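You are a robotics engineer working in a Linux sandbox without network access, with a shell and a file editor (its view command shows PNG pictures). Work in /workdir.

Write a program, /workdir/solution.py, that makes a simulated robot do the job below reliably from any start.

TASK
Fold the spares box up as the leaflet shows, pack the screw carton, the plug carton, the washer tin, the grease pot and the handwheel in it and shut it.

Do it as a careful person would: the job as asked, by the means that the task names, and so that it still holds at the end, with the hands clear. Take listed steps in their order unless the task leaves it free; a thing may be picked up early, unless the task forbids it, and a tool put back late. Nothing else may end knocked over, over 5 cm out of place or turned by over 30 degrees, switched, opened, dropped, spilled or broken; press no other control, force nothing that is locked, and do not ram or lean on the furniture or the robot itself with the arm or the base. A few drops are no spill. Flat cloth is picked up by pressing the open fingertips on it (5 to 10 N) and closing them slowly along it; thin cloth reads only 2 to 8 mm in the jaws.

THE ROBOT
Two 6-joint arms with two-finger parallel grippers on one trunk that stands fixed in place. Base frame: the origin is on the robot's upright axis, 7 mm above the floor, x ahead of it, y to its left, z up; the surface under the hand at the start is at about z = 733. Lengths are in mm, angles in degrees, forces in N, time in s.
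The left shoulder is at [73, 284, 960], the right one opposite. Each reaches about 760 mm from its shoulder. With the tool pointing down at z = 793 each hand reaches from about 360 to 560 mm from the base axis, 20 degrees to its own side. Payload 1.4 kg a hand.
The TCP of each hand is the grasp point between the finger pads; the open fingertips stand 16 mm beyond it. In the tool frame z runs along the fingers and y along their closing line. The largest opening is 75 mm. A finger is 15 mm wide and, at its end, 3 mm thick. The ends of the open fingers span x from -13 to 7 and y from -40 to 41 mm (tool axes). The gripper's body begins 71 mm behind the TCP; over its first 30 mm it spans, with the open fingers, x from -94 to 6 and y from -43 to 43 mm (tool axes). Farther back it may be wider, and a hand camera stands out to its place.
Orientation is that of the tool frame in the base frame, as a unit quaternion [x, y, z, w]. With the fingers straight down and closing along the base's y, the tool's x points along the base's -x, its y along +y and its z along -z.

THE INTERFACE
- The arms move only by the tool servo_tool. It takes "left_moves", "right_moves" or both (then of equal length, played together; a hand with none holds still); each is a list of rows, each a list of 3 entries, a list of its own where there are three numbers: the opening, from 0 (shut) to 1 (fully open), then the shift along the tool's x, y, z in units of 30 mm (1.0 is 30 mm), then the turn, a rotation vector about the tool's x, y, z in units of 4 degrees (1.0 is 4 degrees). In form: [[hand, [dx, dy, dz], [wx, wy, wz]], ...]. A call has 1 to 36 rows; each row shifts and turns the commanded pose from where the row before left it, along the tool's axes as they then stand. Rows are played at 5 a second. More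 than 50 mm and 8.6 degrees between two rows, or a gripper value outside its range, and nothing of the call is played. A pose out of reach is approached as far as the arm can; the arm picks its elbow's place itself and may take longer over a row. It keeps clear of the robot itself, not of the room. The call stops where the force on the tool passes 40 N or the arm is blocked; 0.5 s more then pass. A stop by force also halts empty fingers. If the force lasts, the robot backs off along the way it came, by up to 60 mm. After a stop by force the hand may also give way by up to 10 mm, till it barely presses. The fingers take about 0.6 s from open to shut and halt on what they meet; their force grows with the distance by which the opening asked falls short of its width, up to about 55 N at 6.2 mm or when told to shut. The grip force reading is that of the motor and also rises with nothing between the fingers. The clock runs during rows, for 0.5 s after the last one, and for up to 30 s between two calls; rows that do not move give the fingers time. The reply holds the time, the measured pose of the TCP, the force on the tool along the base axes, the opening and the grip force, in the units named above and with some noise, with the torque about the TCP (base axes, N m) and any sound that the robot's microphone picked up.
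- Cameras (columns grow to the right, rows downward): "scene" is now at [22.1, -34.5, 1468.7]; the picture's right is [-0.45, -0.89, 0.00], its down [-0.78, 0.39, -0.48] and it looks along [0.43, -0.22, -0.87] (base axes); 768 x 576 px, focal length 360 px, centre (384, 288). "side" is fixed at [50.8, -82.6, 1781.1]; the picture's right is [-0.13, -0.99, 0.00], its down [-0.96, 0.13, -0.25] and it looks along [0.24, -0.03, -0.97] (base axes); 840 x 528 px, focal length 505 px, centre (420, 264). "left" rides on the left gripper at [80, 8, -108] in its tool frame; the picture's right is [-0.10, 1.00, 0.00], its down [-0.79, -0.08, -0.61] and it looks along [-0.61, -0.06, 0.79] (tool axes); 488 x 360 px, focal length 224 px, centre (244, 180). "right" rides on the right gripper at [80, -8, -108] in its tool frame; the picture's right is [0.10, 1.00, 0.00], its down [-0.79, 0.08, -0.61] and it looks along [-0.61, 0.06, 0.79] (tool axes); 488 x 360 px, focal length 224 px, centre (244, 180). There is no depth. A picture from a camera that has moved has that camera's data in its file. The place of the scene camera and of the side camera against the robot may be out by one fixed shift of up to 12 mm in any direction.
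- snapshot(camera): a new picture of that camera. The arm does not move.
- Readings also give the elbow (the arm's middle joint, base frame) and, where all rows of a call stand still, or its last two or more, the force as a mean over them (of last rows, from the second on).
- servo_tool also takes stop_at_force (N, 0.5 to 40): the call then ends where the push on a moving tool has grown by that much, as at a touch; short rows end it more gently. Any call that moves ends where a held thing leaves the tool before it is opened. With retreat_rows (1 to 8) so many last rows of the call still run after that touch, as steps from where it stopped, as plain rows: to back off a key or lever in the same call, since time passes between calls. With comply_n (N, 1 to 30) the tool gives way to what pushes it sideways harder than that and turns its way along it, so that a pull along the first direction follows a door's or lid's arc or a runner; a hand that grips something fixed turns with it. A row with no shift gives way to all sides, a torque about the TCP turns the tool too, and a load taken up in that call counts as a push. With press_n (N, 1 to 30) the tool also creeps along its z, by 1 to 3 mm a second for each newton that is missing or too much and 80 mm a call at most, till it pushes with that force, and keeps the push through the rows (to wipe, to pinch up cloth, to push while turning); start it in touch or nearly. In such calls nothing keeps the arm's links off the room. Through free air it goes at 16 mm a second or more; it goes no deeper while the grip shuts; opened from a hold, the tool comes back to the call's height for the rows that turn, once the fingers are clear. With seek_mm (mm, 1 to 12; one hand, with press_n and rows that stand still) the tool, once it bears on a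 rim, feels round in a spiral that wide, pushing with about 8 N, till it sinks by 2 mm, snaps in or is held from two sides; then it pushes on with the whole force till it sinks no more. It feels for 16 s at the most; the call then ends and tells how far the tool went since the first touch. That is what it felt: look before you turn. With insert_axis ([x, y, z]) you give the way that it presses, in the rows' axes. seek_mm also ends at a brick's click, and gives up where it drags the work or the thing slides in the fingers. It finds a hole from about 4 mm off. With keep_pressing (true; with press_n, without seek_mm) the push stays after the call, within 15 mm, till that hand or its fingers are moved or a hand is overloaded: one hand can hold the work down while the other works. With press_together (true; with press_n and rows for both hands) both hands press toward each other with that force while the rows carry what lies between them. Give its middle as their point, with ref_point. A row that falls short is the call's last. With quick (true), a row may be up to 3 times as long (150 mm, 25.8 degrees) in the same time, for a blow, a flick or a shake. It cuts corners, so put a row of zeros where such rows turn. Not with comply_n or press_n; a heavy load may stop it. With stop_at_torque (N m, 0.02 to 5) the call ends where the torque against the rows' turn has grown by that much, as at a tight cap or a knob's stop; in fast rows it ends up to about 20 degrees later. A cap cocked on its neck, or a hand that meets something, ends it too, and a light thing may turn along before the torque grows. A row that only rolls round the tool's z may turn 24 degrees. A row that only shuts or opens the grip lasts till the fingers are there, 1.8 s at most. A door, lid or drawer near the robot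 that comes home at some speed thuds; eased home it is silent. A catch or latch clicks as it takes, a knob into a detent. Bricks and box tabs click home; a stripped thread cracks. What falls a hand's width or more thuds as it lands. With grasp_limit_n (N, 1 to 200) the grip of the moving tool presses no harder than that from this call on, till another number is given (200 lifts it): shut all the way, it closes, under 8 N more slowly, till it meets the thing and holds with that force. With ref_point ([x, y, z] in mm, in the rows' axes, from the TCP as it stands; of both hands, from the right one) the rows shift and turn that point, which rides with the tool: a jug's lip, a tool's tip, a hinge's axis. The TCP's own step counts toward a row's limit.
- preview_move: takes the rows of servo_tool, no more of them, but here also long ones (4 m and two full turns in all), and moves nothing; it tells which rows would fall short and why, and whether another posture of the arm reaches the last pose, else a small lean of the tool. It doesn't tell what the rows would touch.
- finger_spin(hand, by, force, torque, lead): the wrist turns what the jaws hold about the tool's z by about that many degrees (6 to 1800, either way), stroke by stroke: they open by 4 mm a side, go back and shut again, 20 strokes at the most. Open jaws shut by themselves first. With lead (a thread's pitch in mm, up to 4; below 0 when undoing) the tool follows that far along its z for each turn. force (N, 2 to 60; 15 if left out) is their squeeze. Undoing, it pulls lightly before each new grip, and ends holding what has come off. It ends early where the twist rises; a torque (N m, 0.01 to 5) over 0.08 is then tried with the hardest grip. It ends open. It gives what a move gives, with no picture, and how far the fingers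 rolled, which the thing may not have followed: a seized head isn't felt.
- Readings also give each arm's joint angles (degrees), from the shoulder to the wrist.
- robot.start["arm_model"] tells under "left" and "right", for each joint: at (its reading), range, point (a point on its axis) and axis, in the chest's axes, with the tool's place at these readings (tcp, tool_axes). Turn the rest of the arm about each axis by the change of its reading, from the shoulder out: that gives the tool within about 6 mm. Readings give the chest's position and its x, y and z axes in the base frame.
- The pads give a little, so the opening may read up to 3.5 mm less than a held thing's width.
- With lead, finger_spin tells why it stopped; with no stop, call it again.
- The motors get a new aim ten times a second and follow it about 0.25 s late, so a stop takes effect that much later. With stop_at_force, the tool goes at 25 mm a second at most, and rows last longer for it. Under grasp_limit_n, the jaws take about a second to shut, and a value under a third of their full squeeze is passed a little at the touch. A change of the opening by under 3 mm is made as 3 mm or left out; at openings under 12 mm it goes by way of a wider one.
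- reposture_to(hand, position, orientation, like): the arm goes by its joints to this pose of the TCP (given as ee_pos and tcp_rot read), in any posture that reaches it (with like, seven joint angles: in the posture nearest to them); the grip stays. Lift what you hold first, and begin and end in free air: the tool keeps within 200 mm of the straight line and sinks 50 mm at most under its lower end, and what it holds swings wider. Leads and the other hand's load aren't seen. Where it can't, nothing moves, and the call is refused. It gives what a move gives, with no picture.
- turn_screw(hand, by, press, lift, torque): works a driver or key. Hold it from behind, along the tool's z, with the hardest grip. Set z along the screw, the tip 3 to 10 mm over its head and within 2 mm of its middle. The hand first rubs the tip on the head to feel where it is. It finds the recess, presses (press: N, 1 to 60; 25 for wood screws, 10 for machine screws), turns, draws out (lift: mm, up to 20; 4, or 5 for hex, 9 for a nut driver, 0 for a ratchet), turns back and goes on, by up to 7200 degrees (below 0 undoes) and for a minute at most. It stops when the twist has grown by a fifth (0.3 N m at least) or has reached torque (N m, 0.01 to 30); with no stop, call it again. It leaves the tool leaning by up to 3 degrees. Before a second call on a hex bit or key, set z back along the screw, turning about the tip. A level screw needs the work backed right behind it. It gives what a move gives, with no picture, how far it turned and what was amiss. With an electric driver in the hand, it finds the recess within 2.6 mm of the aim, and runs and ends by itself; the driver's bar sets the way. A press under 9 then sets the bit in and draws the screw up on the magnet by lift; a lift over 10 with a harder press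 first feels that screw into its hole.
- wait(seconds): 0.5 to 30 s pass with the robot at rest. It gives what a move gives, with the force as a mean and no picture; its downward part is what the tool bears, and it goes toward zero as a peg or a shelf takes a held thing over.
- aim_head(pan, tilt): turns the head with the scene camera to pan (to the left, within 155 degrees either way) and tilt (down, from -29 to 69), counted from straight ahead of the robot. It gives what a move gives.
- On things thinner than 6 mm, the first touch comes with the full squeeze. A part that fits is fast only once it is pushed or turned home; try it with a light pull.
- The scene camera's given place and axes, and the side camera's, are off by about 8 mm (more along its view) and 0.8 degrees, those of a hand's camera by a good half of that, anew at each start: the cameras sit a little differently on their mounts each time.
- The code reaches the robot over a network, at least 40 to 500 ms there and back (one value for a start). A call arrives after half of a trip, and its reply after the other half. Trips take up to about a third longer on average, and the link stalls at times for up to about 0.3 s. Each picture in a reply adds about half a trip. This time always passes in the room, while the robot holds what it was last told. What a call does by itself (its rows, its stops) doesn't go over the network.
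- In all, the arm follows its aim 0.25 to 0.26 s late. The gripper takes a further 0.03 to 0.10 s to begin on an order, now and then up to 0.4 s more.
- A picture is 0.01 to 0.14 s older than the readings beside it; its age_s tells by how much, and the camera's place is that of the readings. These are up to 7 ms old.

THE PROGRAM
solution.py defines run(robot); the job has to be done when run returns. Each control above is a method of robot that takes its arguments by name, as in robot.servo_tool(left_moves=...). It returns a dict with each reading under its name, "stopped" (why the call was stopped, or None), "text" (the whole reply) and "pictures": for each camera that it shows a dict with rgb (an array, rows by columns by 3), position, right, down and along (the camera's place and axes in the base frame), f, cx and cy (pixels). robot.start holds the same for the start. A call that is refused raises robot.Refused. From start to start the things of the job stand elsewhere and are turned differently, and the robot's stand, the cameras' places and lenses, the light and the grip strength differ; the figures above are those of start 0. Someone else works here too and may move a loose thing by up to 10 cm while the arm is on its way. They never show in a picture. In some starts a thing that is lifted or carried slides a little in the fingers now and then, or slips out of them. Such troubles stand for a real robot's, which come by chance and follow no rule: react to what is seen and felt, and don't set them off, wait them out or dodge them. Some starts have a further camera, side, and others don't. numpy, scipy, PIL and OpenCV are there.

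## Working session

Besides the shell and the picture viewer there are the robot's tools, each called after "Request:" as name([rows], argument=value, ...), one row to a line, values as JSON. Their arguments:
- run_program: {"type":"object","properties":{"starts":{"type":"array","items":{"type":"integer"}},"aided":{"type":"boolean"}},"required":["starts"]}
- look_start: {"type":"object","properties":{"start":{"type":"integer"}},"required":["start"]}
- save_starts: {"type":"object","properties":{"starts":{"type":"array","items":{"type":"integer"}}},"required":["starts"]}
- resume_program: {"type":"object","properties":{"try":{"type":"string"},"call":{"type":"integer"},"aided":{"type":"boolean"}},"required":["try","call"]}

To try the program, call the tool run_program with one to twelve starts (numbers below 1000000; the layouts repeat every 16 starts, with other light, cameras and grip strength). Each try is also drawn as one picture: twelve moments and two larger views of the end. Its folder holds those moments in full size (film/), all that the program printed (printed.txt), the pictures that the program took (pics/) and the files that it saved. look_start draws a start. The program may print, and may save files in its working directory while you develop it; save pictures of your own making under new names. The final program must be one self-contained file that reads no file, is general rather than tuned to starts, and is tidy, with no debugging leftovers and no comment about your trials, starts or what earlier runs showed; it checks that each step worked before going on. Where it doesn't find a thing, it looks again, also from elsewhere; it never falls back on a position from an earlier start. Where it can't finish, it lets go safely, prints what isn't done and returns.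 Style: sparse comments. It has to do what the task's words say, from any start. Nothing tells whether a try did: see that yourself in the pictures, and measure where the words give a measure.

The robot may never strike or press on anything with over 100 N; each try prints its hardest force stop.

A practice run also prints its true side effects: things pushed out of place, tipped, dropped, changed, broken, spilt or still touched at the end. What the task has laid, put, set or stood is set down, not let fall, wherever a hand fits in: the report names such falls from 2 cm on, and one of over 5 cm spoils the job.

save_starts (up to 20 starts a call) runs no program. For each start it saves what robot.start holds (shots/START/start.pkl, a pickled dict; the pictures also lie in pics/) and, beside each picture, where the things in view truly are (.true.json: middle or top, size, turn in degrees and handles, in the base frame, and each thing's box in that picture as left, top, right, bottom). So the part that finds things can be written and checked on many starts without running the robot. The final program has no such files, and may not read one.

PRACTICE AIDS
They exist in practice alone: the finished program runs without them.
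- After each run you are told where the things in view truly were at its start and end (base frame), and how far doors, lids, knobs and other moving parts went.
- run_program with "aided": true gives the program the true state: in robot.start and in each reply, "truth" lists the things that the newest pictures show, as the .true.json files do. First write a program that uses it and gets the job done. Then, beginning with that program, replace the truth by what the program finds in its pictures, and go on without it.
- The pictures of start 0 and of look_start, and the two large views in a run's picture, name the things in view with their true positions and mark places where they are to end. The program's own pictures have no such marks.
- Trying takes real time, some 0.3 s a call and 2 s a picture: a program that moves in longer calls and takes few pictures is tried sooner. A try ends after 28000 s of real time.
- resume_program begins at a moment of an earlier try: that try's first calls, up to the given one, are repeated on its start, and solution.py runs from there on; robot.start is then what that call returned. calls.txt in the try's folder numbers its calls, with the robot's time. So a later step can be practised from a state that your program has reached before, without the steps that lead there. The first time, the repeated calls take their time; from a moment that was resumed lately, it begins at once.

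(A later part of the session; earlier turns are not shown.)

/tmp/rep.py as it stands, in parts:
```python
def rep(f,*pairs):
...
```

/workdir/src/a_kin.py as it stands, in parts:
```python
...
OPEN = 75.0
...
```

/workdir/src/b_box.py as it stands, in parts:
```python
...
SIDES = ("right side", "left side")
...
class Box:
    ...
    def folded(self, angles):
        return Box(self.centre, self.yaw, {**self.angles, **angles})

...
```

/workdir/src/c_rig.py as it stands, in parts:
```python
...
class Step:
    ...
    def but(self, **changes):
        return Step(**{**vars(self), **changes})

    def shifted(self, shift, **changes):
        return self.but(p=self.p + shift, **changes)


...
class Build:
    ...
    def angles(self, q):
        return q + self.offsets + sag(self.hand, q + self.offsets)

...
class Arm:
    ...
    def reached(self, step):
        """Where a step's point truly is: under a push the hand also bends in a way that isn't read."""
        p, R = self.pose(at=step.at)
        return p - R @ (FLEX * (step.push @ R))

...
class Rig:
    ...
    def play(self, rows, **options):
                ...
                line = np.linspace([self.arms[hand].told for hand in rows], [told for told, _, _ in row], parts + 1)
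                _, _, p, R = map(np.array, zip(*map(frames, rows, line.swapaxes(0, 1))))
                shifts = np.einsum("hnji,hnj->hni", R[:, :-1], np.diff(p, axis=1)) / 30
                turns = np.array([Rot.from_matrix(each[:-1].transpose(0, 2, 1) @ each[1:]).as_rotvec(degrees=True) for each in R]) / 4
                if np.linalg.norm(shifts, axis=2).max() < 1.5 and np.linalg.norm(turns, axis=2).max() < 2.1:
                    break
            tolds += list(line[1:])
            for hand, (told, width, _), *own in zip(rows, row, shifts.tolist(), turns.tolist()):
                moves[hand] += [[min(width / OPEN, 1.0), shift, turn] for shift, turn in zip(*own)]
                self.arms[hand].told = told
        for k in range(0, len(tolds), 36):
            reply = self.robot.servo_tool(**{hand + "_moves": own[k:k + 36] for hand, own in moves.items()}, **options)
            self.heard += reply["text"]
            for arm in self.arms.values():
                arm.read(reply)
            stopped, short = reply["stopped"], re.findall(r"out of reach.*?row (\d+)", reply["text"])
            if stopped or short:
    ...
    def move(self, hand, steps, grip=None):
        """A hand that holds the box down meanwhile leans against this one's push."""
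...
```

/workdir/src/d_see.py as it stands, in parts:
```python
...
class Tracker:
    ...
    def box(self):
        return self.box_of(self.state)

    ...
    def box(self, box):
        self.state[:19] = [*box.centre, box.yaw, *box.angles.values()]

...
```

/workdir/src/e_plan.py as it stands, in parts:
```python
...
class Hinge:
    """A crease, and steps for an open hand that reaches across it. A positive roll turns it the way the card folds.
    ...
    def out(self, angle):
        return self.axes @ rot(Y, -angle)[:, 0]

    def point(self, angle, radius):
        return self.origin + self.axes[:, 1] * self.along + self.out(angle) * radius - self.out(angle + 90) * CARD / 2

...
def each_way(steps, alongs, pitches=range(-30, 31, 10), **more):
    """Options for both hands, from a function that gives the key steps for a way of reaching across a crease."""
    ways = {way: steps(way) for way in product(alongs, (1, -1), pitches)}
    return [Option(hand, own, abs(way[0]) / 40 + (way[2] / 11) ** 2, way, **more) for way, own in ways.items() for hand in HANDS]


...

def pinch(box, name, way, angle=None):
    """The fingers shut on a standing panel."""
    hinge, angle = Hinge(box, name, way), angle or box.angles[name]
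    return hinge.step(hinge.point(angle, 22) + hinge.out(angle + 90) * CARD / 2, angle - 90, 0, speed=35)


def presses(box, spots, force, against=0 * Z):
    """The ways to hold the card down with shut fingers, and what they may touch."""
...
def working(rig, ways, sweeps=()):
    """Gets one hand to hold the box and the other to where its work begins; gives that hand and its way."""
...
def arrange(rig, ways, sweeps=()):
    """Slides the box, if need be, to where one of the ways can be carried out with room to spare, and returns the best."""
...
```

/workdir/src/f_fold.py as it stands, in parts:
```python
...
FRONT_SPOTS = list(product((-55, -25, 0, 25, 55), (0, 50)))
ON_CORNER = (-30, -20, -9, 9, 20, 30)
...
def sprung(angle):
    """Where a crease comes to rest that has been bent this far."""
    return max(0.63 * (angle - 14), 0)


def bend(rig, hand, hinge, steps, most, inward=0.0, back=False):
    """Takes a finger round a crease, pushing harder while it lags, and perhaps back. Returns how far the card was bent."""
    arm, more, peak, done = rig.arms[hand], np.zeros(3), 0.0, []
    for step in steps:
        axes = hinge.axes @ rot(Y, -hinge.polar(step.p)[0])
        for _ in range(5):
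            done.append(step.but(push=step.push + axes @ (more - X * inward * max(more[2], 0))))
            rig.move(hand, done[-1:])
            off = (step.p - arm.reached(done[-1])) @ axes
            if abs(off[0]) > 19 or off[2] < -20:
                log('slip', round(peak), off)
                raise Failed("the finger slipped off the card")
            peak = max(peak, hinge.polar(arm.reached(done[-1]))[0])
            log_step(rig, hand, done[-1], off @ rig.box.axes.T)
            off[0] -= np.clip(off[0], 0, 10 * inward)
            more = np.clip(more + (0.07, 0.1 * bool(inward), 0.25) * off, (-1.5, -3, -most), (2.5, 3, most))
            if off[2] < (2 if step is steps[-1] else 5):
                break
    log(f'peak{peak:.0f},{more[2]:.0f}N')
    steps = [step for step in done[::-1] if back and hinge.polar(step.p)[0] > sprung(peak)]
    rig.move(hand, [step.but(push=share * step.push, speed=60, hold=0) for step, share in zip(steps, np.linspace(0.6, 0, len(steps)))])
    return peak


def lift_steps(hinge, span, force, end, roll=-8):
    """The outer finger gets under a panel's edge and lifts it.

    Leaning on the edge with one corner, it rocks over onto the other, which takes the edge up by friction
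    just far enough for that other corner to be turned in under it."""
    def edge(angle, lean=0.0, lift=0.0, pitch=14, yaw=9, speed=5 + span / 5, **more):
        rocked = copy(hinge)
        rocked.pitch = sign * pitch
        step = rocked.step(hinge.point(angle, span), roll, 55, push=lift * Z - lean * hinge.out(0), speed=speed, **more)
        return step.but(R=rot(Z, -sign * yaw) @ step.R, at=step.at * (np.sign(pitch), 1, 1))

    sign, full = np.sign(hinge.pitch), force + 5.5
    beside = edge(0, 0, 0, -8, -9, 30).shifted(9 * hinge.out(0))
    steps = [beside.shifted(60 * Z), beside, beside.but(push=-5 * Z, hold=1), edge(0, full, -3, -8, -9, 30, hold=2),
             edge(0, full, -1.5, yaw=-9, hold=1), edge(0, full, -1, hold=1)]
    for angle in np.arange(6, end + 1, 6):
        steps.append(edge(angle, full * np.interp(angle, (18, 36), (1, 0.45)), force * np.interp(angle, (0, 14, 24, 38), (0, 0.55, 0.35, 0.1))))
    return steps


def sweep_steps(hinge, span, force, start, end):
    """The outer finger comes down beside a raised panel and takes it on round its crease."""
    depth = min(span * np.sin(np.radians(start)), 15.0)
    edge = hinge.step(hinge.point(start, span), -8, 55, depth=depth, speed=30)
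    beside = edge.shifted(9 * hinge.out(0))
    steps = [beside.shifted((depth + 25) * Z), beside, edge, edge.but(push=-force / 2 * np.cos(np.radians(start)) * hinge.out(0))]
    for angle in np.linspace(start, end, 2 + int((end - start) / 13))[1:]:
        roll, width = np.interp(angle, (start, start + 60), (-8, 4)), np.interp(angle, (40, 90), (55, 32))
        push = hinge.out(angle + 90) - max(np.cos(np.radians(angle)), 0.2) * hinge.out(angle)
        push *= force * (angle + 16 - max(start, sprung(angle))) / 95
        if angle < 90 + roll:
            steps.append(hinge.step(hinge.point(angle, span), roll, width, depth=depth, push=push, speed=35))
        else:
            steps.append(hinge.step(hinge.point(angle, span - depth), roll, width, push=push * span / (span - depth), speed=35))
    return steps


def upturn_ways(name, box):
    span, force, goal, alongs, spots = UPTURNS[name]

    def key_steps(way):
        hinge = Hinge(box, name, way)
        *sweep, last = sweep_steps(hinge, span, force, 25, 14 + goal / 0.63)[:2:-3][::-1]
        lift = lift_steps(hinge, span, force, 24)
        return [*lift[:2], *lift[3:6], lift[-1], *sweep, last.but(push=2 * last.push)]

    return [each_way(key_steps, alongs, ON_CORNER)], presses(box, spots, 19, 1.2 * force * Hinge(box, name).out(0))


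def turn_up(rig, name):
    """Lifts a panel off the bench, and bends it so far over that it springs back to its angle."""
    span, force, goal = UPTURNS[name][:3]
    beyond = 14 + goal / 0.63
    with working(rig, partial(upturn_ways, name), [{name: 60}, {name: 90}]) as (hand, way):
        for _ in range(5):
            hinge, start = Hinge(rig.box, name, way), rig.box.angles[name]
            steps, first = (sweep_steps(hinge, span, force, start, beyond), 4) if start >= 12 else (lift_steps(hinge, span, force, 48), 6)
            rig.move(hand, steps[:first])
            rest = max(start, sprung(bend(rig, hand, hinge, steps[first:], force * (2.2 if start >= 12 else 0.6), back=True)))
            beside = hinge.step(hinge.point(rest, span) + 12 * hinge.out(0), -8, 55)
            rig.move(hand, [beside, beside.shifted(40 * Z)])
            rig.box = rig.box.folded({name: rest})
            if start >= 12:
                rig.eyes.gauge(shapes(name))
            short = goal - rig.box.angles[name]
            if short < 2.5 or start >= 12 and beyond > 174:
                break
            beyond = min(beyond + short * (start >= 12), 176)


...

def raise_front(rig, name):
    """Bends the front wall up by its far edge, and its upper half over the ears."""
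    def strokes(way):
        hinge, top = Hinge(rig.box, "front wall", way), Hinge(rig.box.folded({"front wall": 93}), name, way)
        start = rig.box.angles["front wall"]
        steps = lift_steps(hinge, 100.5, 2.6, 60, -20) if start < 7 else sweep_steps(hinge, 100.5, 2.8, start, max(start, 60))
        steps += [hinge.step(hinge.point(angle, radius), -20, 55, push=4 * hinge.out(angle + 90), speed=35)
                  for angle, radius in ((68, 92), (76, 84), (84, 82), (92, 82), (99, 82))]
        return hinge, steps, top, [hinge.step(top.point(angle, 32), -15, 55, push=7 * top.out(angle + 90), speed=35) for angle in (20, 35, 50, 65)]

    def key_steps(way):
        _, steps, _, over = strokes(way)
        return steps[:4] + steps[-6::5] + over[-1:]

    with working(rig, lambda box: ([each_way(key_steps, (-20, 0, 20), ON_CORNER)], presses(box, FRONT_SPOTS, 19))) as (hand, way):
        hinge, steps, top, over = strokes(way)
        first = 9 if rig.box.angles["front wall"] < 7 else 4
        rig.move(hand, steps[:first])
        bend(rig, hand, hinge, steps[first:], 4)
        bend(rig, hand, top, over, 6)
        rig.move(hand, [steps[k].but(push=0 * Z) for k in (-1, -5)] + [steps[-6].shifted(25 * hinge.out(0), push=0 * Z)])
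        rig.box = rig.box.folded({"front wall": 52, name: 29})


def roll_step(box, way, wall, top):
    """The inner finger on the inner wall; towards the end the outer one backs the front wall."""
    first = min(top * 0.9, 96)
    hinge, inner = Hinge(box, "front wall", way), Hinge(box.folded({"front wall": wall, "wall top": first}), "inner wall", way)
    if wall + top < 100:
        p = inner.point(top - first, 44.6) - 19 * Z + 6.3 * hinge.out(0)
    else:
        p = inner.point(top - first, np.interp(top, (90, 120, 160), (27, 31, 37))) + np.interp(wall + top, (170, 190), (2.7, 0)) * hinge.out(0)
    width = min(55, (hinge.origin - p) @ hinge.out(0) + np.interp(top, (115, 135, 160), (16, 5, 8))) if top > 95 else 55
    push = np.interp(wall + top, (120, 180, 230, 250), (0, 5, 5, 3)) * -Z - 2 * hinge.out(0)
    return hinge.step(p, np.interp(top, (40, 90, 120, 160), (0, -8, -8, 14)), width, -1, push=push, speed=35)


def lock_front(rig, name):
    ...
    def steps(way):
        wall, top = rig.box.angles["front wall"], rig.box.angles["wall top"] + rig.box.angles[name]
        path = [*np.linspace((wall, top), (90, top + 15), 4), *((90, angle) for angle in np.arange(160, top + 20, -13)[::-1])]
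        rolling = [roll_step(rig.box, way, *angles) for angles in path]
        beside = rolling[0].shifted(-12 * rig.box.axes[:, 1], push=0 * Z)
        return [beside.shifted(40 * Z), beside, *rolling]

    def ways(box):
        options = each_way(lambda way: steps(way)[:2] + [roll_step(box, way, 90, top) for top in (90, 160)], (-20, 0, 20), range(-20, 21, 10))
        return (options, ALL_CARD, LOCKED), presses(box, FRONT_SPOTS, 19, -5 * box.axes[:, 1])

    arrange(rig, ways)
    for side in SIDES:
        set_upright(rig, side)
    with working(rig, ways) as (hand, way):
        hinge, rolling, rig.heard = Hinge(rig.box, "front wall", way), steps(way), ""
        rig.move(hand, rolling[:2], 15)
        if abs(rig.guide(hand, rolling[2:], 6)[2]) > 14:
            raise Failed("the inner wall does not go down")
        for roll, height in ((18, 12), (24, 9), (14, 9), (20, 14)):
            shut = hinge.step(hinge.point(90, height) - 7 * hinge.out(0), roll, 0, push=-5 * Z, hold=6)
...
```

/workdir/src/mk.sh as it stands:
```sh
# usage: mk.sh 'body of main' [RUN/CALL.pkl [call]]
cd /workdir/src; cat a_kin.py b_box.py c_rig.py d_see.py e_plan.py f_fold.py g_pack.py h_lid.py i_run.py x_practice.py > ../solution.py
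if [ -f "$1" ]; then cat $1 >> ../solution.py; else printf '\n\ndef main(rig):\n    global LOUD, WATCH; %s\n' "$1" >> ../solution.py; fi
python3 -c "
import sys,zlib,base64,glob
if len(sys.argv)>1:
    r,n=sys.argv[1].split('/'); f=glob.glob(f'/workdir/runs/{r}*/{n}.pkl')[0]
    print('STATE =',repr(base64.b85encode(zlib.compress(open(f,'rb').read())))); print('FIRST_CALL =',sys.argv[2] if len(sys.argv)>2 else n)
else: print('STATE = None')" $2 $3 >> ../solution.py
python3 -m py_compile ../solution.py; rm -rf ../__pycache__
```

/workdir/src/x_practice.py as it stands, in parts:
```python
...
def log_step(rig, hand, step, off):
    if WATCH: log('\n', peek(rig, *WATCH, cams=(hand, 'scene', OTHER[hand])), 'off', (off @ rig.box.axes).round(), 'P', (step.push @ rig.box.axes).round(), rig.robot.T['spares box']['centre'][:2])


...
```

```bash
cd /workdir/src; cat h_lid.py i_run.py x_practice.py; ls ../dev ../exp; cat ../dev/P.py ../dev/gg.py ../dev/rep.py ../dev/lq.sh ../dev/dall.sh
```

```text
# ---------------------------------------------------------------- the lid

# For the lid's two creases: the angle to bend each to, the angles to leave them at, and where to hold the box down.
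HOISTS = {
    "lid": (42, {"lid": 12}, [(x, 118) for x in (-60, -25, 0, 25, 60)]),
    "back wall": (58, {"back wall": 22, "lid": 20}, [(0, -10), (0, 10), (-60, 10), (60, 10), (-25, 74), (33, 74)]),
}


def swung(box, angle):
    """The box with its lid so far from flat."""
    wall = min(box.angles["back wall"] + 0.58 * (angle - swing(box)), 88)
    return box.folded({"back wall": wall, "lid": angle - wall})


def swing(box):
    return box.angles["back wall"] + box.angles["lid"]


def hoist(rig, name):
    """Pulls the lid up by its flap till a crease has given, and lowers it to where it rests."""
    peak, rest, spots = HOISTS[name]
    start = {"back wall": 0, name: rig.box.angles[name]}
    sweeps = [{**start, name: angle} for angle in np.linspace(start[name], peak, 7)]

    def held(way, angles, flap=32):
        box = rig.box.folded(angles)
        pull = np.interp(box.angles["back wall"], (25, 55), (0, 5)) * box.pose("lid")[1][:, 1]
        return pinch(box, "lid flap", way, max(84 - swing(box), flap)).but(push=pull, speed=50)

    def steps(way, stride=1):
        first, *up = (held(way, angles) for angles in sweeps[::stride])
        last = held(way, rest, 68)
        a, b = pinch(rig.box.folded(start), "lid flap", way).but(R=first.R, width=44), last.but(width=40, hold=3)
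        return [a.shifted(55 * Z), a, first.but(hold=6), *up, up[-1].but(hold=3), last, b, b.shifted(-55 * b.R[:, 2], hold=0)]

    def ways(box):
        return [each_way(partial(steps, stride=3), (-40, 0, 40))], (*presses(box.folded(start), spots, 19), sweeps[-1])

    with working(rig, ways, sweeps) as (hand, way):
        for step in steps(way):
            rig.move(hand, [step], 25)
            log_step(rig, hand, step, step.p - rig.arms[hand].reached(step))
        rig.box = rig.box.folded({**start, **rest, "lid flap": 65})


def on_lid(box, way, angle, radius, roll, **more):
    """The rear fingertip on the lid, while the front one hangs before the flap."""
    lid = swung(box, angle)
    return Hinge(box, "back wall", way).step(Hinge(lid, "lid", way).point(lid.angles["lid"], radius), roll, OPEN, **more)


def raising_steps(box, way, count):
    angles = np.linspace(min(swing(box), 140), np.clip(swing(box), 108, 140), count)
    steps = [on_lid(box, way, angle, np.interp(angle, (60, 100), (173, 151)), 0).shifted(-Z * np.interp(angle, (20, 60, 100), (38, 30, 0)))
             for angle in angles]
    behind = steps[0].shifted(20 * box.axes[:, 1])
    slanted = on_lid(box, (*way[:2], way[2] * np.interp(swing(box), (60, 90), (1, 1.8))), 90, 149, 0)
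    return [behind.shifted(90 * Z, R=slanted.R), behind, *steps]


def lowering_steps(box, way):
    upright = box.folded({"back wall": 82, "lid": 42})
    return [on_lid(upright, way, angle, 149, roll, speed=30) for angle, roll in ((124, -3), (136, -5), (148, -8), (160, -10))]


def tucking_steps(box, way):
    """The front finger takes the flap past the inner wall and rolls up out of the way; the rear one presses the lid home."""
    shut = box.folded({"back wall": 88, "lid": 67})
    return [on_lid(shut, way, angle, radius, roll, push=box.axes @ (0, back, -down), speed=20) for angle, radius, roll, back, down in (
        (156, 122, -9, 0, 1), (155, 108, -8, 4, 1), (155, 96, -7, 7, 3), (163, 96, 1, 7, 2), (170, 96, 8, 6, 2),
        (170, 114, 8, -1, 1), (173, 118, 0, -1, 2), (181, 122, -10, 0, 5))]


def backings(box):
    """The ways for shut fingers to push the back wall upright, so that the wings clear the ears, and to keep the box from sliding."""
    options, back = [], box.axes[:, 1]
    for x, yaw, pitch, roll in product((-50, 0, 50), range(0, 360, 30), (0, -17, -34), (-25, 0, 25)):
        R = rot(X, pitch) @ rot(Y, roll) @ leaning(yaw)
        overhang = (np.vstack([FINGER_TAPER, FINGER_TAPER * (1, -1, 1)]) @ -R[1]).max()
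        touch = Step(box.at(x, 101 + 20 * max(overhang, 0), 32), box.axes @ R, 0, speed=25)
        beside = touch.shifted(38 * back, speed=45)
        steps = [beside.shifted(70 * Z), beside, touch.but(push=-back), touch.but(push=-4 * back), touch.but(push=-back)]
        options += [Option(hand, steps, abs(x) / 20 + abs(roll) / 10 + 8 * max(overhang, 0)) for hand in HANDS]
    return options, ("back wall", "lid"), {"back wall": 88, "lid": 20}


def shut_lid(rig, name):
    def ways(box):
        def key_steps(way):
            return raising_steps(box, way, 3) + lowering_steps(box, way)[1::2] + tucking_steps(box, way)[1::2]

        return (each_way(key_steps, (-30, 0, 30), alone=4, inland=85), ALL_CARD, {"back wall": 0, "lid": 0}), backings(box)

    work, hold = arrange(rig, ways, [swung(rig.box, angle).angles for angle in np.arange(swing(rig.box), 90, 10)])
    hand, arm = work.hand, rig.arms[work.hand]
    approach(rig, hand, work.steps)
    for step in raising_steps(rig.box, work.way, 7):
        rig.move(hand, [step])
        log_step(rig, hand, step, step.p - arm.reached(step))
    rig.box = swung(rig.box, max(swing(rig.box), 108))
    rig.travel(hold.hand, hold.steps[0])
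    rig.move(hold.hand, hold.steps[1:2])
    for step in lowering_steps(rig.box, work.way):
        rig.play({hand: arm.rows([step]), hold.hand: rig.arms[hold.hand].rows(hold.steps[2:3])})
        log('lag', (arm.reached(step) - step.p).round())
        log_step(rig, hand, step, hold.steps[2].p - rig.arms[hold.hand].reached(hold.steps[2]))
        if arm.reached(step)[2] > step.p[2] + 14:
            raise Failed("the lid does not come down")
    rig.move(hold.hand, hold.steps[3:])
    rig.hold, steps = hold, tucking_steps(rig.box, work.way)
    rig.guide(hand, steps, 3, (3, 0, 7))
    rig.hold = None
    rig.move(hold.hand, hold.steps[1::-1])
    rig.move(hand, [steps[-1].but(push=-14 * Z, hold=3), steps[-1].but(push=0 * Z), steps[-1].shifted(140 * Z, push=0 * Z, speed=60)])
    rig.box = rig.box.folded({"back wall": 88, "lid": 94, "lid flap": 85})


# ---------------------------------------------------------------- the job

JOB = [
    ("find the things", lambda rig: rig.eyes.survey()),
    ("fold the sides up", fold_sides),
    *((f"turn the {ear} in", fold, turn_in, 72, ear) for ear in EARS),
    ("raise the front wall", fold, raise_front, 11, "wall top", "inner wall"),
    ("lock the front wall", fold, lock_front, 165, "wall top", "inner wall"),
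    ("pack the spares", pack_all),
    ("fold the lid flap", fold, turn_up, 58, "lid flap"),
    *((f"fold the {wing}", fold, turn_up, 85, wing) for wing in WINGS),
    ("crease the lid", fold, hoist, 5, "lid"),
    ("raise the back wall", fold, hoist, 24, "back wall", "lid"),
    ("shut the lid", fold, shut_lid, 177, "back wall", "lid"),
]


def run(robot):
    rig = Rig(robot)
    for done, (_, step, *details) in enumerate(JOB):
        try:
            step(rig, *details)
        except (Failed, robot.Refused) as failure:
            rig.let_go()
            print(f"Stopped, as {failure}. Still to do:", "; ".join(what for what, *_ in JOB[done:]))
            return
    print("The box is folded, packed and shut.")

np.set_printoptions(precision=1, suppress=True, linewidth=200)
import pickle, os, time, traceback
WATCH, DATA, T0 = (), [], time.time()


class Spy:
    """Passes calls on, keeps the truth and the numbers of the calls."""
    def __init__(s, robot): s.robot, s.start, s.Refused, s.n, s.T, s.fresh, s.last = robot, robot.start, robot.Refused, 0, {}, {}, None
    def __getattr__(s, name):
        def call(**k):
            s.n += 1; s.last = r = getattr(s.robot, name)(**k)
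            if name == 'snapshot':
                for t in r.get('truth', []): k = t['name'].replace('spares box ', ''); s.T[k] = t; s.fresh[k] = s.n
                if 'leaflet' in s.T:
                    c = np.array(s.T['leaflet']['centre']); d = np.linalg.norm(c - s.__dict__.setdefault('leaf', c))
                    if d > 2: log(f'[{s.n} LEAFLET {d:.0f}]'); s.leaf = c
            if r.get('stopped'): log(f'[{s.n} STOP {r["stopped"][:70]}]')
            for line in r['text'].split('\n'):
                if 'heard' in line.lower(): log(f'[{s.n}{line[6:60]}]')
            return r
        return call


LOG = open('log.txt', 'w') if os.path.basename(os.getcwd()) not in ('src', 'dev') else open('/tmp/log.txt', 'w')
LOUD = False


def log(*a):
    print(*a, end=' ', file=LOG, flush=True)
    if LOUD: print(*a, end=' ')


def short(k): return ''.join(w[0] for w in k.split())


def save(rig, tag):
    eyes = rig.eyes
    S = dict(arms=rig.arms, box=rig.box, bench=rig.bench, walls=rig.walls, packed=rig.packed), {k: (s.foot, s.yaw) for k, s in rig.spares.items()}, dict(tracker=eyes.tracker, casts=eyes.casts, mounts=eyes.mounts)
    def flat(o):
        if isinstance(o, dict): return {k: flat(v) for k, v in o.items()}
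        if isinstance(o, (Arm, Box, Tracker, Build)): return {'__c': type(o).__name__, **flat(vars(o))}
        return o
    pickle.dump([flat(x) for x in S], open(f'{rig.robot.n}.pkl', 'wb')); log(f'<{tag}@{rig.robot.n}>')


def log_start(rig, name): log(f'\n{time.time() - T0:.0f}s'); save(rig, short(name))


def log_end(rig, *names):
    T, b = rig.robot.T, rig.box; t = T.get('spares box')
    if t: log('=>', (b.centre - t['centre'])[:2].round(), round(b.yaw - t['yaw']), ' '.join(f"{short(k)}{T[k]['now']:.0f}/{a:.0f}" for k, a in b.angles.items() if k in T and (k in names or abs(T[k]['now'] - a) > 3.5 and rig.robot.fresh[k] > rig.robot.n - 12)))


def log_gauge(eyes, names, views, scanned):
    rig = eyes.rig; T = rig.robot.T
    log('g', ','.join(f"{T[k]['now'] if k in T else np.nan:.0f}/{scanned.angles[k]:.0f}/{rig.box.angles[k]:.0f}" for k in names))
    pickle.dump((names, {k: t['now'] for k, t in T.items() if 'now' in t}, (rig.box.centre, rig.box.yaw, rig.box.angles), [(v.camera, v.picture, v.cast, vars(eyes.tracker.lens(v)), v.arms) for v in views]), open(f'g{rig.robot.n}.pkl', 'wb'))


def log_spot(eyes, name, view):
    rig = eyes.rig; T = rig.robot.T
    if name in T and 'spares box' in T and rig.robot.fresh[name] > rig.robot.n - 2:
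        d = rig.spares[name].foot - eyes.tracker.lens(view).place; e = rig.spares[name].foot - T[name]['centre'] - (rig.box.centre - T['spares box']['centre'])
        with open('spots.txt', 'a') as f: print(rig.robot.n, short(name), view.camera, *(e @ rot(Z, bearing(d)))[:2].round(), round(np.linalg.norm(d)), round(np.degrees(np.arcsin(-unit(d)[2]))), *T[name]['centre'][:2], file=f)


def log_grasp(rig, arm, down):
    if WATCH: log('grasp', round(np.degrees(np.arccos(-down.R[2, 2]))), down.p, ((arm.reached(down) - down.p) @ rot(Z, bearing(down.R[:, 2]))).round(), arm.opening); rig.robot.snapshot(camera=arm.name)


def log_place(value, goal, promise): log(f'place {value:.0f}->{promise:.0f}', goal and f'{goal.centre[0]:.0f},{goal.centre[1]:.0f},{goal.yaw:.0f}')


def log_plan(rig, work, hold, value):
    log(f'plan{value:.0f}', work.hand[0], work.way if isinstance(work.way, tuple) and len(work.way) == 3 else '', '%.0f,%.0f' % tuple(((hold.steps[1].p - rig.box.centre) @ rig.box.axes)[:2]) if hold else '')


def peek(rig, *names, cams=('left', 'right', 'scene')):
    n = rig.robot.n
    for c in cams:
        rig.robot.snapshot(camera=c)
        if names and all(rig.robot.fresh.get(k, 0) > n for k in names): break
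    return [rig.robot.T[k]['now'] if rig.robot.fresh.get(k, 0) > n else None for k in names]


def log_step(rig, hand, step, off):
    if WATCH: log('\n', peek(rig, *WATCH, cams=(hand, 'scene', OTHER[hand])), 'off', (off @ rig.box.axes).round(), 'P', (step.push @ rig.box.axes).round(), rig.robot.T['spares box']['centre'][:2])


def begin(robot, state=None):
    if 't' not in robot.start: robot.start = robot.wait(seconds=0.5)
    rig = Rig(Spy(robot)); eyes = rig.eyes
    if state:
        def un(o):
            if not isinstance(o, dict): return o
            d = {k: un(v) for k, v in o.items()}
            if '__c' not in d: return d
            c = globals()[d.pop('__c')]
            if c is Box: return Box(d['centre'], d['yaw'], d['angles'])
            x = c.__new__(c); vars(x).update(d); return x
        import base64, zlib
        a, s, e = map(un, pickle.loads(zlib.decompress(base64.b85decode(state)))); vars(rig).update(a); vars(eyes).update(e)
        rig.robot.n = FIRST_CALL
        for k, sp in spares().items():
            if k in s: sp.foot, sp.yaw = s[k]; rig.spares[k] = sp
        if not s and not rig.packed:
            for (k, sp), sl in zip(spares().items(), CARTON_SLOTS + ROUND_SLOTS): sp.foot, sp.yaw = rig.box.at(*sl, CARD), rig.box.yaw; rig.spares[k] = sp
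            stow(rig)
        if robot.start['t'] > 1:
            for h, a in rig.arms.items():
                q = a.q; a.read(robot.start)
                if np.abs(a.q - q).max() > 1:
                    print('RESYNC', h, a.q - q); a.rebase(a.q); p, R = frames(h, a.q)[2:]
                    a.read(rig.robot.reposture_to(hand=h, position=list(p), orientation=list(Rot.from_matrix(R).as_quat())))
    return rig


def job(rig, a=0, b=None):
    # 0 sides, 1-4 ears, 5 raise, 6 lock, 7 pack, 8 flap, 9-10 wings, 11 hoist, 12 crease, 13 shut
    for k, (_, f, *args) in list(enumerate(JOB[1:]))[a:b]:
        log(f'#{k}'); f(rig, *args)
    log('\nEND'); save(rig, 'end')


def run(robot):
    rig = begin(robot, STATE)
    try:
        if not STATE: rig.eyes.survey()
        main(rig)
    except Exception as e:
        save(rig, 'err'); text = 'ERR', repr(e), [f'{f.name}:{f.lineno}' for f in traceback.extract_tb(e.__traceback__)][2:]
        log(*text); print(*text)
../dev:
P.py
S.py
c12.txt
cal_fit.pkl
d1.py
d2.py
dall.sh
draw.py
dry.py
e1.py
e_lift.py
g1.py
g2.py
g3.py
gd.py
gg.py
gl.py
guard.pkl
guard2.pkl
gz.py
kin.py
lf.py
lf2.py
lg.sh
lib0.py
lq.sh
mont.py
ov.py
rep.py
rig0.py
show.sh
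st
st0
t1.py
t10.py
t2.py
t3.py
t4.py
t5.py
t6.py
t7.py
t8.py
t8b.py
t9.py
u1.pkl
u1.py
u2.py
u3.py
u4.py
ut.py
v1.py
v2.py
v3.py
v4.py
vis0.py
w1.py

../exp:
e1.py
e2.py
import sys,pickle,time,os
sys.dont_write_bytecode=True
for _f in ('a_kin','b_box','c_rig','d_see','e_plan','f_fold','g_pack','h_lid','i_run','x_practice'): exec(compile(open(f'/workdir/src/{_f}.py').read(),f'/workdir/src/{_f}.py','exec'))
from ut import truth
class Fake:
    class Refused(Exception): pass
    def __init__(s,n):
        s.start=pickle.load(open(f'/workdir/shots/{n}/start.pkl','rb')); s.r={k:v for k,v in s.start.items() if k!='arm_model'}; s.r['text']=''; s.rows=0
    def put(s,h,q): p,R=frames(h,q)[2:]; s.r[h+'_ee_pos']=p;s.r[h+'_tcp_rot']=Rot.from_matrix(R).as_quat()
    def servo_tool(s,**k):
        s.rows+=len(k.get('left_moves') or k['right_moves'])+3
        for h in HANDS: s.put(h,s.rig.arms[h].aim)
        return s.r
    def __getattr__(s,n): return lambda **k:s.r
def scene(n):
    """rig for a layout, in the true frame"""
    R=Fake(n); R.rig=rig=Rig(Spy(R)); T=truth(n); b=T['spares box']; z=b['foot_top_z'][0]; rig.box=Box([*b['centre'][:2],z],b['yaw'])
    v=View('scene',R.start['pictures']['scene']); rig.bench,rig.walls=find_room(v,v.lens(np.zeros(7)),z)
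    m,A,h=rig.walls[2]; B=rig.bench[0][1]
    u=(np.array(T['leaflet']['centre'])@B)[1] if 'leaflet' in T else (rig.bench[0][0]@B)[1]-rig.bench[0][2][1]+570
    rig.walls[2]=(m+B[:,1]*(u-m@B[:,1]),A,h)
    for a in rig.arms.values(): a.doubt=0
    for k,s in spares().items():
        if k in T: s.foot,s.yaw=np.r_[T[k]['centre'][:2],z],T[k]['yaw']; rig.spares[k]=s
    rig.B=B; rig.byaw=bearing(B[:,0]); rig.wall=(rig.bench[0][0]@B)[0]+rig.bench[0][2][0]
    return rig
def blind():
    global FLEX,LOUD,save,deliver,log_end
    FLEX=FLEX*0; LOUD=True; save=lambda rig,tag:log(tag); log_end=lambda *a:0
    Eyes.confirm=Eyes.track=Eyes.gauge=Eyes.count_spares=lambda *a,**k:0
    Eyes.inspect=lambda e,s:e.rig.park(*HANDS)
    def deliver(rig,name,goals):
        sp=rig.spares[name]
        for i in range(5):
            t=transfers(rig,name,goals)
            if t: sp.foot=sp.foot+t[0].steps[2].p-t[0].way.p; sp.yaw=rig.box.yaw+90; log(round(float(t[0].merit))); return
            d=draws(rig,name); log('draw')
            if not d: break
            sp.foot=sp.foot+d[0].steps[2].p-d[0].way.p
        log('CANNOT PACK'); sp.foot=goals[0]
def load(f):
    """rig from a saved state, on the fake robot"""
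    import base64,zlib,glob
    global FIRST_CALL
    r,n=f.split('/'); f=glob.glob(f'/workdir/runs/{r}*/{n}.pkl')[0]; FIRST_CALL=int(n)
    R=Fake(0); R.rig=rig=begin(R,base64.b85encode(zlib.compress(open(f,'rb').read())))
    for h in HANDS: R.put(h,rig.arms[h].q)
    return rig
def keep(rig,n,k): pickle.dump((rig.box.centre,rig.box.yaw,rig.box.angles,{a:(s.foot,s.yaw) for a,s in rig.spares.items()},rig.packed),open(f'/workdir/dev/st/{n}_{k}.pkl','wb'))
def at(n,k):
    rig=scene(n); c,y,a,S,rig.packed=pickle.load(open(f'/workdir/dev/st/{n}_{k}.pkl','rb')); rig.box=Box(c,y,a)
    rig.spares={name:s for name,s in rig.spares.items() if name in S}
    for name,s in rig.spares.items(): s.foot,s.yaw=S[name]
    rig.park(*HANDS); return rig
def plot(rigs,out='/workdir/v/a.png',k=0.55):
    ims=[]
    for rig in rigs:
        im=np.full((int(750*k),int(1000*k),3),255,np.uint8); px=lambda p:np.int32(np.c_[(450-p[:,1])*k,(850-p[:,0])*k])
        for m,A,h in rig.bench+rig.walls[2:]+TRUNK: cv2.polylines(im,[px(m+(np.array([(-1,-1,-1),(1,-1,-1),(1,1,-1),(-1,1,-1)])*h)@A.T)],True,(0,128,0))
        for n in PANELS: cv2.polylines(im,[px(rig.box.outline(n))],True,(0,90,160))
        for n,s in rig.spares.items(): cv2.polylines(im,[px(s.foot+s.outline(s.yaw))],True,(200,0,0)); cv2.putText(im,n[0],tuple(map(int,px(s.foot[None])[0]+(-4,4))),0,0.4,(0,0,0))
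        ims.append(im)
    ims+=[ims[0]*0]*(-len(ims)%min(3,len(ims))); cv2.imwrite(out,np.vstack([np.hstack(ims[i:i+3]) for i in range(0,len(ims),3)]))
import P,glob,sys
from P import *
def loadg(f):
    names,T,(c,yaw,ang),vs=pickle.load(open(f,'rb')); views=[];lenses=[]
    for cam,pic,cast,l,arms in vs:
        v=View(cam,pic,cast); v.arms=arms; views.append(v); lenses.append(Lens(**l))
    return names,T,Box(c,yaw,ang),views,lenses
def scan(f):
    names,T,box,views,lenses=loadg(f); names=list(shapes(names[-1])[0]); moving=borne_by(names); clears=[v.past_arms(l) for v,l in zip(views,lenses)]
    @cache
    def score(a):
        s=box.folded(dict(zip(names,a))); return sum(v.likeness(l,c,s,moving) for v,l,c in zip(views,lenses,clears))
    best=[tuple(s[n] for n in names) for s in shapes(names[-1])]
    for step in (2,1,1): best=[near for a in sorted(set(best),key=score)[-5:] for near in product(*((x-step,x,x+step) for x in a))]
    return names,[T.get(n,np.nan) for n in names],max(best,key=score)
def show(fs,out='/workdir/v/a.png',size=330):
    rows=[]
    for f in fs:
        names,T,box,views,lenses=loadg(f); ims=[]; tb=box.folded({n:T[n] for n in PANELS if n in T})
        for v,l in zip(views,lenses):
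            px=np.vstack([l.pixels(tb.outline(n)) for n in borne_by(names)]); c=(px.max(0)+px.min(0))/2; k=size/(min(np.ptp(px,axis=0).max(),480)+30)
            M=np.array([[k,0,size/2-k*c[0]],[0,k,size/2-k*c[1]]]); im=cv2.warpAffine(np.uint8(np.clip(v.picture['rgb']*1.5,0,255)),M,(size,size),flags=cv2.INTER_CUBIC)
            for b,col in ((box,(255,0,0)),(tb,(0,255,255))):
                for n in borne_by(names):
                    for p in l.pixels(b.outline(n))*k+M[:,2]: cv2.circle(im,tuple(map(int,p)),2,col,-1)
            ims.append(im)
        rows.append(np.hstack(ims+[0*ims[0]]*(3-len(ims))))
    cv2.imwrite(out,np.vstack(rows)[...,::-1])
if __name__=='__main__':
    for pat in sys.argv[1:]:
        for f in sorted(glob.glob(f'/workdir/runs/{pat}*/g*.pkl'),key=lambda f:(f.split('/')[-2],int(f.split('/g')[-1][:-4]))):
            n,t,b=scan(f); e=np.abs(np.subtract(t,b)).max()
            print(*((f.split('start')[1][:-4],short(n[-1]),np.round(t),b,';') if e>3.5 else (f'{e:.0f}',)),end=' ')
def over(fs,out='/workdir/v/a.png',size=420):
    """the believed box drawn over each view"""
    rows=[]
    for f in fs:
        names,T,box,views,lenses=loadg(f); ims=[]
        for v,l in zip(views,lenses):
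            px=np.vstack([l.pixels(box.outline(n)) for n in PANELS]); px=np.clip(px,0,l.centre*2); c=(px.max(0)+px.min(0))/2; k=size/(min(np.ptp(px,axis=0).max(),480)+80)
            M=np.array([[k,0,size/2-k*c[0]],[0,k,size/2-k*c[1]]]); im=cv2.warpAffine(np.uint8(np.clip(v.picture['rgb']*1.3,0,255)),M,(size,size),flags=cv2.INTER_CUBIC)
            for n in PANELS: cv2.polylines(im,[np.int32(l.pixels(box.outline(n))*k+M[:,2])],True,(255,0,0),1)
            cv2.putText(im,'%s %.3f'%(f.split('/')[-1],v.misfit(l,box)),(4,14),0,0.45,(0,0,255)); ims.append(im)
        rows.append(np.hstack(ims+[0*ims[0]]*(3-len(ims))))
    cv2.imwrite(out,np.vstack(rows)[...,::-1])
def rep(f,*pairs):
    s=open('/workdir/src/'+f).read()
    for a,b in zip(pairs[::2],pairs[1::2]):
        if isinstance(a,tuple):
            i=s.index(a[0]); j=s.index(a[1],i+1) if a[1] else len(s); s=s[:i]+b+s[j:]
        else:
            assert s.count(a)==1,(s.count(a),a); s=s.replace(a,b)
    open('/workdir/src/'+f,'w').write(s)
# usage: lq.sh RUN START FROMSTEP [width]
sed -n "/#$3 *\$/,\$p" /workdir/runs/$1_start$2/log.txt | tail -n +2 | sed -E 's/the finger slipped off the card//g; s/the arms were stopped: //g; s/the force on the tool passed its limit//g; s/  +/ /g; s/\(the readings are[^=]*one//; s/DRIFT (.)[a-z]* \[[^]]*\]/D\1/g; s/^[0-9]+s //; s/\. / /g; s/\.\]/]/g; s/row [0-9]+ \(row [0-9]+: the arm//; s/ mm and [0-9.]+ degrees\)//' | cut -c1-${4:-400}; echo
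cd /workdir/dev; export OMP_NUM_THREADS=1 OPENBLAS_NUM_THREADS=1
echo "$@" | tr ' ' '\n' | xargs -P2 -I{} sh -c 'python3 dry.py {} > /tmp/dry{}.txt 2>&1'
for n in "$@"; do sed -E 's/peak[0-9]+,-?[0-9]N //g; s/\([-0-9, ]+\) //g; s/slid . 0 0 //g; s/slid . 0 /hop/g; s/7[45]\.[0-9] //g; s/#[0-9]+ //; s/^[0-9]+s //; s/place [-0-9inf]+->[-0-9]+ />/; s/plan(-[0-9]+) (.) +[-0-9,]* /\1\2 /g; s/FAILED the hands cannot get at the box//; s/(screw|plug|washer|grease) //g; s/\[.*\]//' /tmp/dry$n.txt | tr '\n' ' ' | cut -c1-520; echo; done
```

```bash
cd /workdir/dev; mkdir -p ../src/old/r128; cp ../src/*.py ../src/old/r128/; python3 - <<'E'
from rep import rep
rep('c_rig.py','min(width / OPEN, 1.0)','float(np.clip(width / OPEN, 0, 1))')
rep('e_plan.py','''def pinch(box, name, way, angle=None):''','''def pinch(box, name, way, angle=None, radius=22):''','hinge.point(angle, 22)','hinge.point(angle, radius)')
rep('f_fold.py',('def raise_front','def roll_step'),'''def raise_front(rig, name):
    """Lifts the front wall by its far edge, takes its upper half between the fingers and bends it over against the lower one."""
    def held(way, wall, top, force=0.0):
        push = force * Hinge(rig.box, "front wall").out(wall + 90)
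        return pinch(rig.box.folded({"front wall": wall, name: top}), name, way, radius=-1).but(push=push)

    def strokes(way):
        hinge, wall, top = Hinge(rig.box, "front wall", way), rig.box.angles["front wall"], curl(rig.box)
        start, span, wall = wall + top / 2, 100.5 * np.cos(np.radians(top / 2)), max(wall, 70 - top)
        first, lift = lift_steps(hinge, span, 2.6, 60, -20) if start < 7 else sweep_steps(hinge, span, 2.8, start, max(start, 60 - top / 2))
        upper, shut = Hinge(rig.box.folded({"front wall": wall}), name, way), held(way, wall, top, 2.5)
        lift += [upper.step(upper.point(top, radius), top - 90, width, push=shut.push, speed=35) for radius, width in ((42, 55), (22, 40))]
        over = [held(way, *row) for row in np.linspace((wall, top, -5), (3, 107, -6), 6)[1:]]
        free = held(way, 30, 57).but(width=36, hold=3)
        return first, lift, [upper.step(upper.point(top, 0), top - 90, 22, push=shut.push, speed=35), shut.but(hold=5), *over,
                             held(way, 0, 110, -10).but(hold=2), held(way, 30, 70, 2), held(way, 55, 55, 3), free.but(width=0, hold=0), free,
                             free.shifted(75 * Z, hold=0, speed=60)]

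    def key_steps(way):
        first, lift, rest = strokes(way)
        return first + lift[-2:] + rest[1::3] + rest[-4::3]

    with working(rig, lambda box: ([each_way(key_steps, (-20, 0, 20), ON_CORNER)], presses(box, FRONT_SPOTS, 19))) as (hand, way):
        first, lift, rest = strokes(way)
        rig.move(hand, first)
        bend(rig, hand, Hinge(rig.box, "front wall"), lift, 4)
        for step in rest:
            rig.move(hand, [step], 15)
            log_step(rig, hand, step, step.p - rig.arms[hand].reached(step))
        rig.box = rig.box.folded({"front wall": 28, name: 57, "inner wall": 0})


''',
('    steps = [beside.shifted(60 * Z), beside, beside.but(push=-5','def sweep_steps'),'''    first = [beside.shifted(60 * Z), beside, beside.but(push=-5 * Z, hold=1), edge(0, full, -3, -8, -9, 30, hold=2),
             edge(0, full, -1.5, yaw=-9, hold=1), edge(0, full, -1, hold=1)]
    return first, [edge(angle, full * np.interp(angle, (18, 36), (1, 0.45)), force * np.interp(angle, (0, 14, 24, 38), (0, 0.55, 0.35, 0.1)))
                   for angle in np.arange(6, end + 1, 6)]


''',
'''    steps = [beside.shifted((depth + 25) * Z), beside, edge, edge.but(push=-force / 2 * np.cos(np.radians(start)) * hinge.out(0))]''',
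'''    first, steps = [beside.shifted((depth + 25) * Z), beside, edge, edge.but(push=-force / 2 * np.cos(np.radians(start)) * hinge.out(0))], []''',
'''push=push * span / (span - depth), speed=35))
    return steps''','''push=push * span / (span - depth), speed=35))
    return first, steps''',
('        *sweep, last = sweep_steps','    return [each_way(key_steps, alongs, ON_CORNER)]'),'''        first, lift = lift_steps(hinge, span, force, 24)
        *sweep, last = sweep_steps(hinge, span, force, 25, 14 + goal / 0.63)[1][::-3][::-1]
        return [*first[:2], *first[3:], lift[-1], *sweep, last.but(push=2 * last.push)]

''',
('            steps, first = (sweep_steps','            beside = hinge.step(hinge.point(rest'),'''            first, steps = sweep_steps(hinge, span, force, start, beyond) if start >= 12 else lift_steps(hinge, span, force, 48)
            rig.move(hand, first)
            rest = max(start, sprung(bend(rig, hand, hinge, steps, force * (2.2 if start >= 12 else 0.6), back=True)))
''',
'''def bend(rig''','''def curl(box):
    """How far the front wall's upper half is bent over."""
    return box.angles["wall top"] + box.angles["inner wall"]


def bend(rig''',
'''rig.box.angles["wall top"] + rig.box.angles[name]
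        path = [*np.linspace((wall, top), (90, top + 15), 4)''','''curl(rig.box)
        path = [*np.linspace((wall, top), (90, top + 15), 5)''',
'''    arrange(rig, ways)
    for side in SIDES:''','''    if curl(rig.box) < 38:
        return raise_front(rig, name)
    arrange(rig, ways)
    for side in SIDES:''')
rep('i_run.py','raise_front, 11','raise_front, 40')
E
grep -n "name" ../src/f_fold.py | sed -n '/lock_front/,$p' | head -5; cd ../src; sh mk.sh 'LOUD=True; WATCH=("front wall","wall top","inner wall"); job(rig,5,7)' 121_start3/535
```

```text
220:def lock_front(rig, name):
234:        return raise_front(rig, name)
256:def shapes(name):
258:    if name in LOCKED:
260:    if name in SIDES:
```

Request:
resume_program(try="121_start3", call=535, aided=true)

```text
start 3: the program ran to its end; ended at 1663 s after 355 calls; force stops 0; side effects: none; picture: runs/129_start3/film.png
truly, at the start (base frame, mm): spares box middle [340.0, 200.0, 744.0], turned 67.0 degrees; screw carton middle [456.0, -81.0, 754.0], turned 53.0 degrees; spares box inside top [338.0, 200.0, 746.0], turned 67.0 degrees; plug carton middle [572.0, -178.0, 754.0], turned 119.0 degrees; washer tin middle [692.0, -66.0, 753.0], turned -22.0 degrees; grease pot middle [578.0, -76.0, 755.0], turned 117.0 degrees; handwheel middle [598.0, 23.0, 755.0], turned 178.0 degrees; spares box left side middle [290.0, 84.0, 744.0], turned to 0.0 degrees (shut 90.0, open 0.0); spares box left back ear middle [183.0, 130.0, 744.0], turned to 0.0 degrees (shut 90.0, open 0.0); spares box back wall middle [233.0, 246.0, 744.0], turned to -0.0 degrees (shut 90.0, open 0.0); spares box left front ear middle [397.0, 37.0, 744.0], turned to -0.0 degrees (shut 90.0, open 0.0); spares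 box front wall middle [446.0, 153.0, 744.0], turned to -0.0 degrees (shut 90.0, open 0.0); spares box wall top middle [472.0, 142.0, 744.0], turned to -0.0 degrees (shut 90.0, open 0.0); spares box inner wall middle [497.0, 132.0, 744.0], turned to -0.0 degrees (shut 90.0, open 0.0); spares box right side middle [390.0, 315.0, 744.0], turned to 0.0 degrees (shut 90.0, open 0.0); spares box right back ear middle [284.0, 361.0, 744.0], turned to 0.0 degrees (shut 90.0, open 0.0)
truly, at the end (base frame, mm): spares box middle [331.0, 120.0, 744.0], turned 24.0 degrees; screw carton middle [432.0, -108.0, 754.0], turned 70.0 degrees; spares box inside top [330.0, 122.0, 746.0], turned 24.0 degrees; plug carton middle [572.0, -178.0, 754.0], turned 119.0 degrees; washer tin middle [692.0, -66.0, 753.0], turned -22.0 degrees; grease pot middle [578.0, -76.0, 755.0], turned 117.0 degrees; handwheel middle [598.0, 23.0, 755.0], turned 178.0 degrees; spares box lid middle [240.0, 328.0, 744.0], turned to -0.0 degrees (shut 90.0, open 0.0); spares box back wall middle [284.0, 227.0, 744.0], turned to 0.0 degrees (shut 90.0, open 0.0); spares box right back ear middle [362.0, 235.0, 769.0], turned to 82.0 degrees (shut 90.0, open 0.0); spares box left back ear middle [226.0, 175.0, 769.0], turned to 81.4 degrees (shut 90.0, open 0.0); spares box right lid wing middle [345.0, 378.0, 744.0], turned to 0.0 degrees (shut 90.0, open 0.0); spares box left lid wing middle [132.0, 285.0, 744.0], turned to 0.0 degrees (shut 90.0, open 0.0); spares box lid flap middle [197.0, 426.0, 744.0], turned to 0.0 degrees (shut 90.0, open 0.0); leaflet middle [484.0, 419.0, 890.0], turned -51.0 degrees; spares box right side middle [424.0, 161.0, 769.0], turned to 88.7 degrees (shut 90.0, open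 0.0)
truly, parts that move: spares box left side turns from 90 (shut) to 0 (open) degrees: 0 at the start, 0 to 152 on the way, 89.6 at the end; spares box left back ear turns from 90 (shut) to 0 (open) degrees: 0 at the start, -46.2 to 159.4 on the way, 81.4 at the end; spares box back wall turns from 90 (shut) to 0 (open) degrees: -0 at the start, -0.8 to 8.4 on the way, 0 at the end; spares box left front ear turns from 90 (shut) to 0 (open) degrees: -0 at the start, -46.2 to 159.1 on the way, 89.6 at the end; spares box front wall turns from 90 (shut) to 0 (open) degrees: -0 at the start, -1 to 91.1 on the way, 89.5 at the end; spares box wall top turns from 90 (shut) to 0 (open) degrees: -0 at the start, -0.4 to 91.2 on the way, 78.4 at the end; spares box inner wall turns from 90 (shut) to 0 (open) degrees: -0 at the start, -0 to 111.1 on the way, 100.6 at the end; spares box right side turns from 90 (shut) to 0 (open) degrees: 0 at the start, 0 to 148.1 on the way, 88.7 at the end
-0.  1.  2.] [296.0, 119.0] 
 [48.7, 55.2, 6.3] off [2. 0. 0.] P [-0.  2.  2.] [296.0, 119.0] 
 [24.2, 57.0, 6.3] off [ 2. -0.  1.] P [0. 0. 0.] [296.0, 119.0] 
 [19.4, 46.9, 6.3] off [ 2. -0.  1.] P [0. 0. 0.] [296.0, 119.0] 
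 [19.4, 46.9, 6.3] off [4. 2. 2.] P [0. 0. 0.] [296.0, 119.0] g 19/14/15,47/48/48,6/9/10  => [ 5. -0.] 0 fw19/15 wt47/48 iw6/10 ls84/90 rs80/88 rfe78/99 #6 
1185s <wt@707> plan-19 r (20, 1, 10) -25,50 plan-4 l (0, -1, -10)  place -50->-6 340,120,23 slid l 2 2 plan-5 l (0, 1, 0)  plan-16 r (0, 1, 10) -25,50 
 [15.1, 52.4, 7.7] off [ 1. -6. -1.] P [ 1.  1. -0.] [334.0, 121.0] 
 [27.9, 56.5, 8.2] off [-1. -0.  2.] P [1. 1. 1.] [334.0, 121.0] 
 [42.1, 60.8, 8.8] off [-3.  4. -2.] P [1. 1. 2.] [334.0, 121.0] 
 [49.3, 76.6, 11.7] off [-2.  5. -0.] P [ 0.  1. -0.] [334.0, 121.0] 
 [64.5, 85.4, 13.6] off [-1.  4.  1.] P [ 0.  1. -2.] [334.0, 121.0] 
 [70.4, 85.3, 13.6] off [-0. -1. -1.] P [ 0.  2. -3.] [334.0, 121.0] 
 [78.1, 89.7, 15.0] off [-1. -5.  0.] P [ 0.  1. -5.] [334.0, 121.0] 
 [77.4, 90.6, 17.0] off [-2. -0. -5.] P [-0.  1. -7.] [334.0, 121.0] 
 [78.6, 89.0, 19.5] off [ 1. -1. -9.] P [ -1.   0. -19.] [334.0, 121.0] 
 [84.2, 55.5, 59.9] off [  0.  -2. -12.] P [ -1.  -1. -19.] [334.0, 121.0] 
 [90.9, 32.5, 87.3] off [ -2.  -6. -15.] P [ -1.  -2. -18.] [334.0, 121.0] 
 [91.1, 36.3, 86.1] off [ -3. -10. -20.] P [ -0.  -2. -17.] [334.0, 121.0] FAILED the inner wall does not go down g 52/50/51,52/93/93,50/15/15  => [4. 1.] 0 wt52/93 iw50/15 lfe87/83 rfe86/99 
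1336s <wt@799> plan-16 r (0, 1, 10) -25,50 plan-4 l (0, -1, -10)  plan-9 l (0, 1, 10)  plan-16 r (0, 1, 10) -25,50 
 [57.0, 61.0, 54.4] off [3. 1. 2.] P [-0.  2. -3.] [329.0, 120.0] 
 [57.2, 61.5, 54.4] off [ 3.  4. -1.] P [ 0.  2. -4.] [329.0, 120.0] 
 [61.8, 62.8, 55.5] off [ 3.  5. -3.] P [ 1.  4. -9.] [329.0, 120.0] 
 [73.8, 57.8, 62.3] off [ 1. -0. -4.] P [  2.   5. -10.] [329.0, 120.0] 
 [80.1, 43.7, 79.2] off [-0. -3. -4.] P [  2.   5. -19.] [329.0, 120.0] [842 STOP stopped in row 3 (right hand): the held thing left the tool; the comma] 
 [85.5, 66.4, 74.9] off [ 3. -7.  5.] P [3. 3. 6.] [330.0, 118.0] 
 [88.7, 65.2, 83.6] off [-2. -4.  0.] P [3. 1. 1.] [330.0, 118.0] 
 [90.4, 82.8, 79.3] off [-5.  1.  2.] P [-0.  0. -6.] [331.0, 119.0] 15.7 16.5 17.4 17.6 17.4 17.9 19.0 19.9 12.6 12.6 13.2 14.0 14.8 15.7 16.5 16.8 DRIFT right [ 0.7  0.9 -0.5 -0.1  0.1  0.6] DRIFT left [1.7 0.2 0.5 0.2 1.  1.8] g 90/91/91,78/83/83,101/101/101  => [ 3. -2.] 0 wt78/83 iw101/101 
END <end@890>
```

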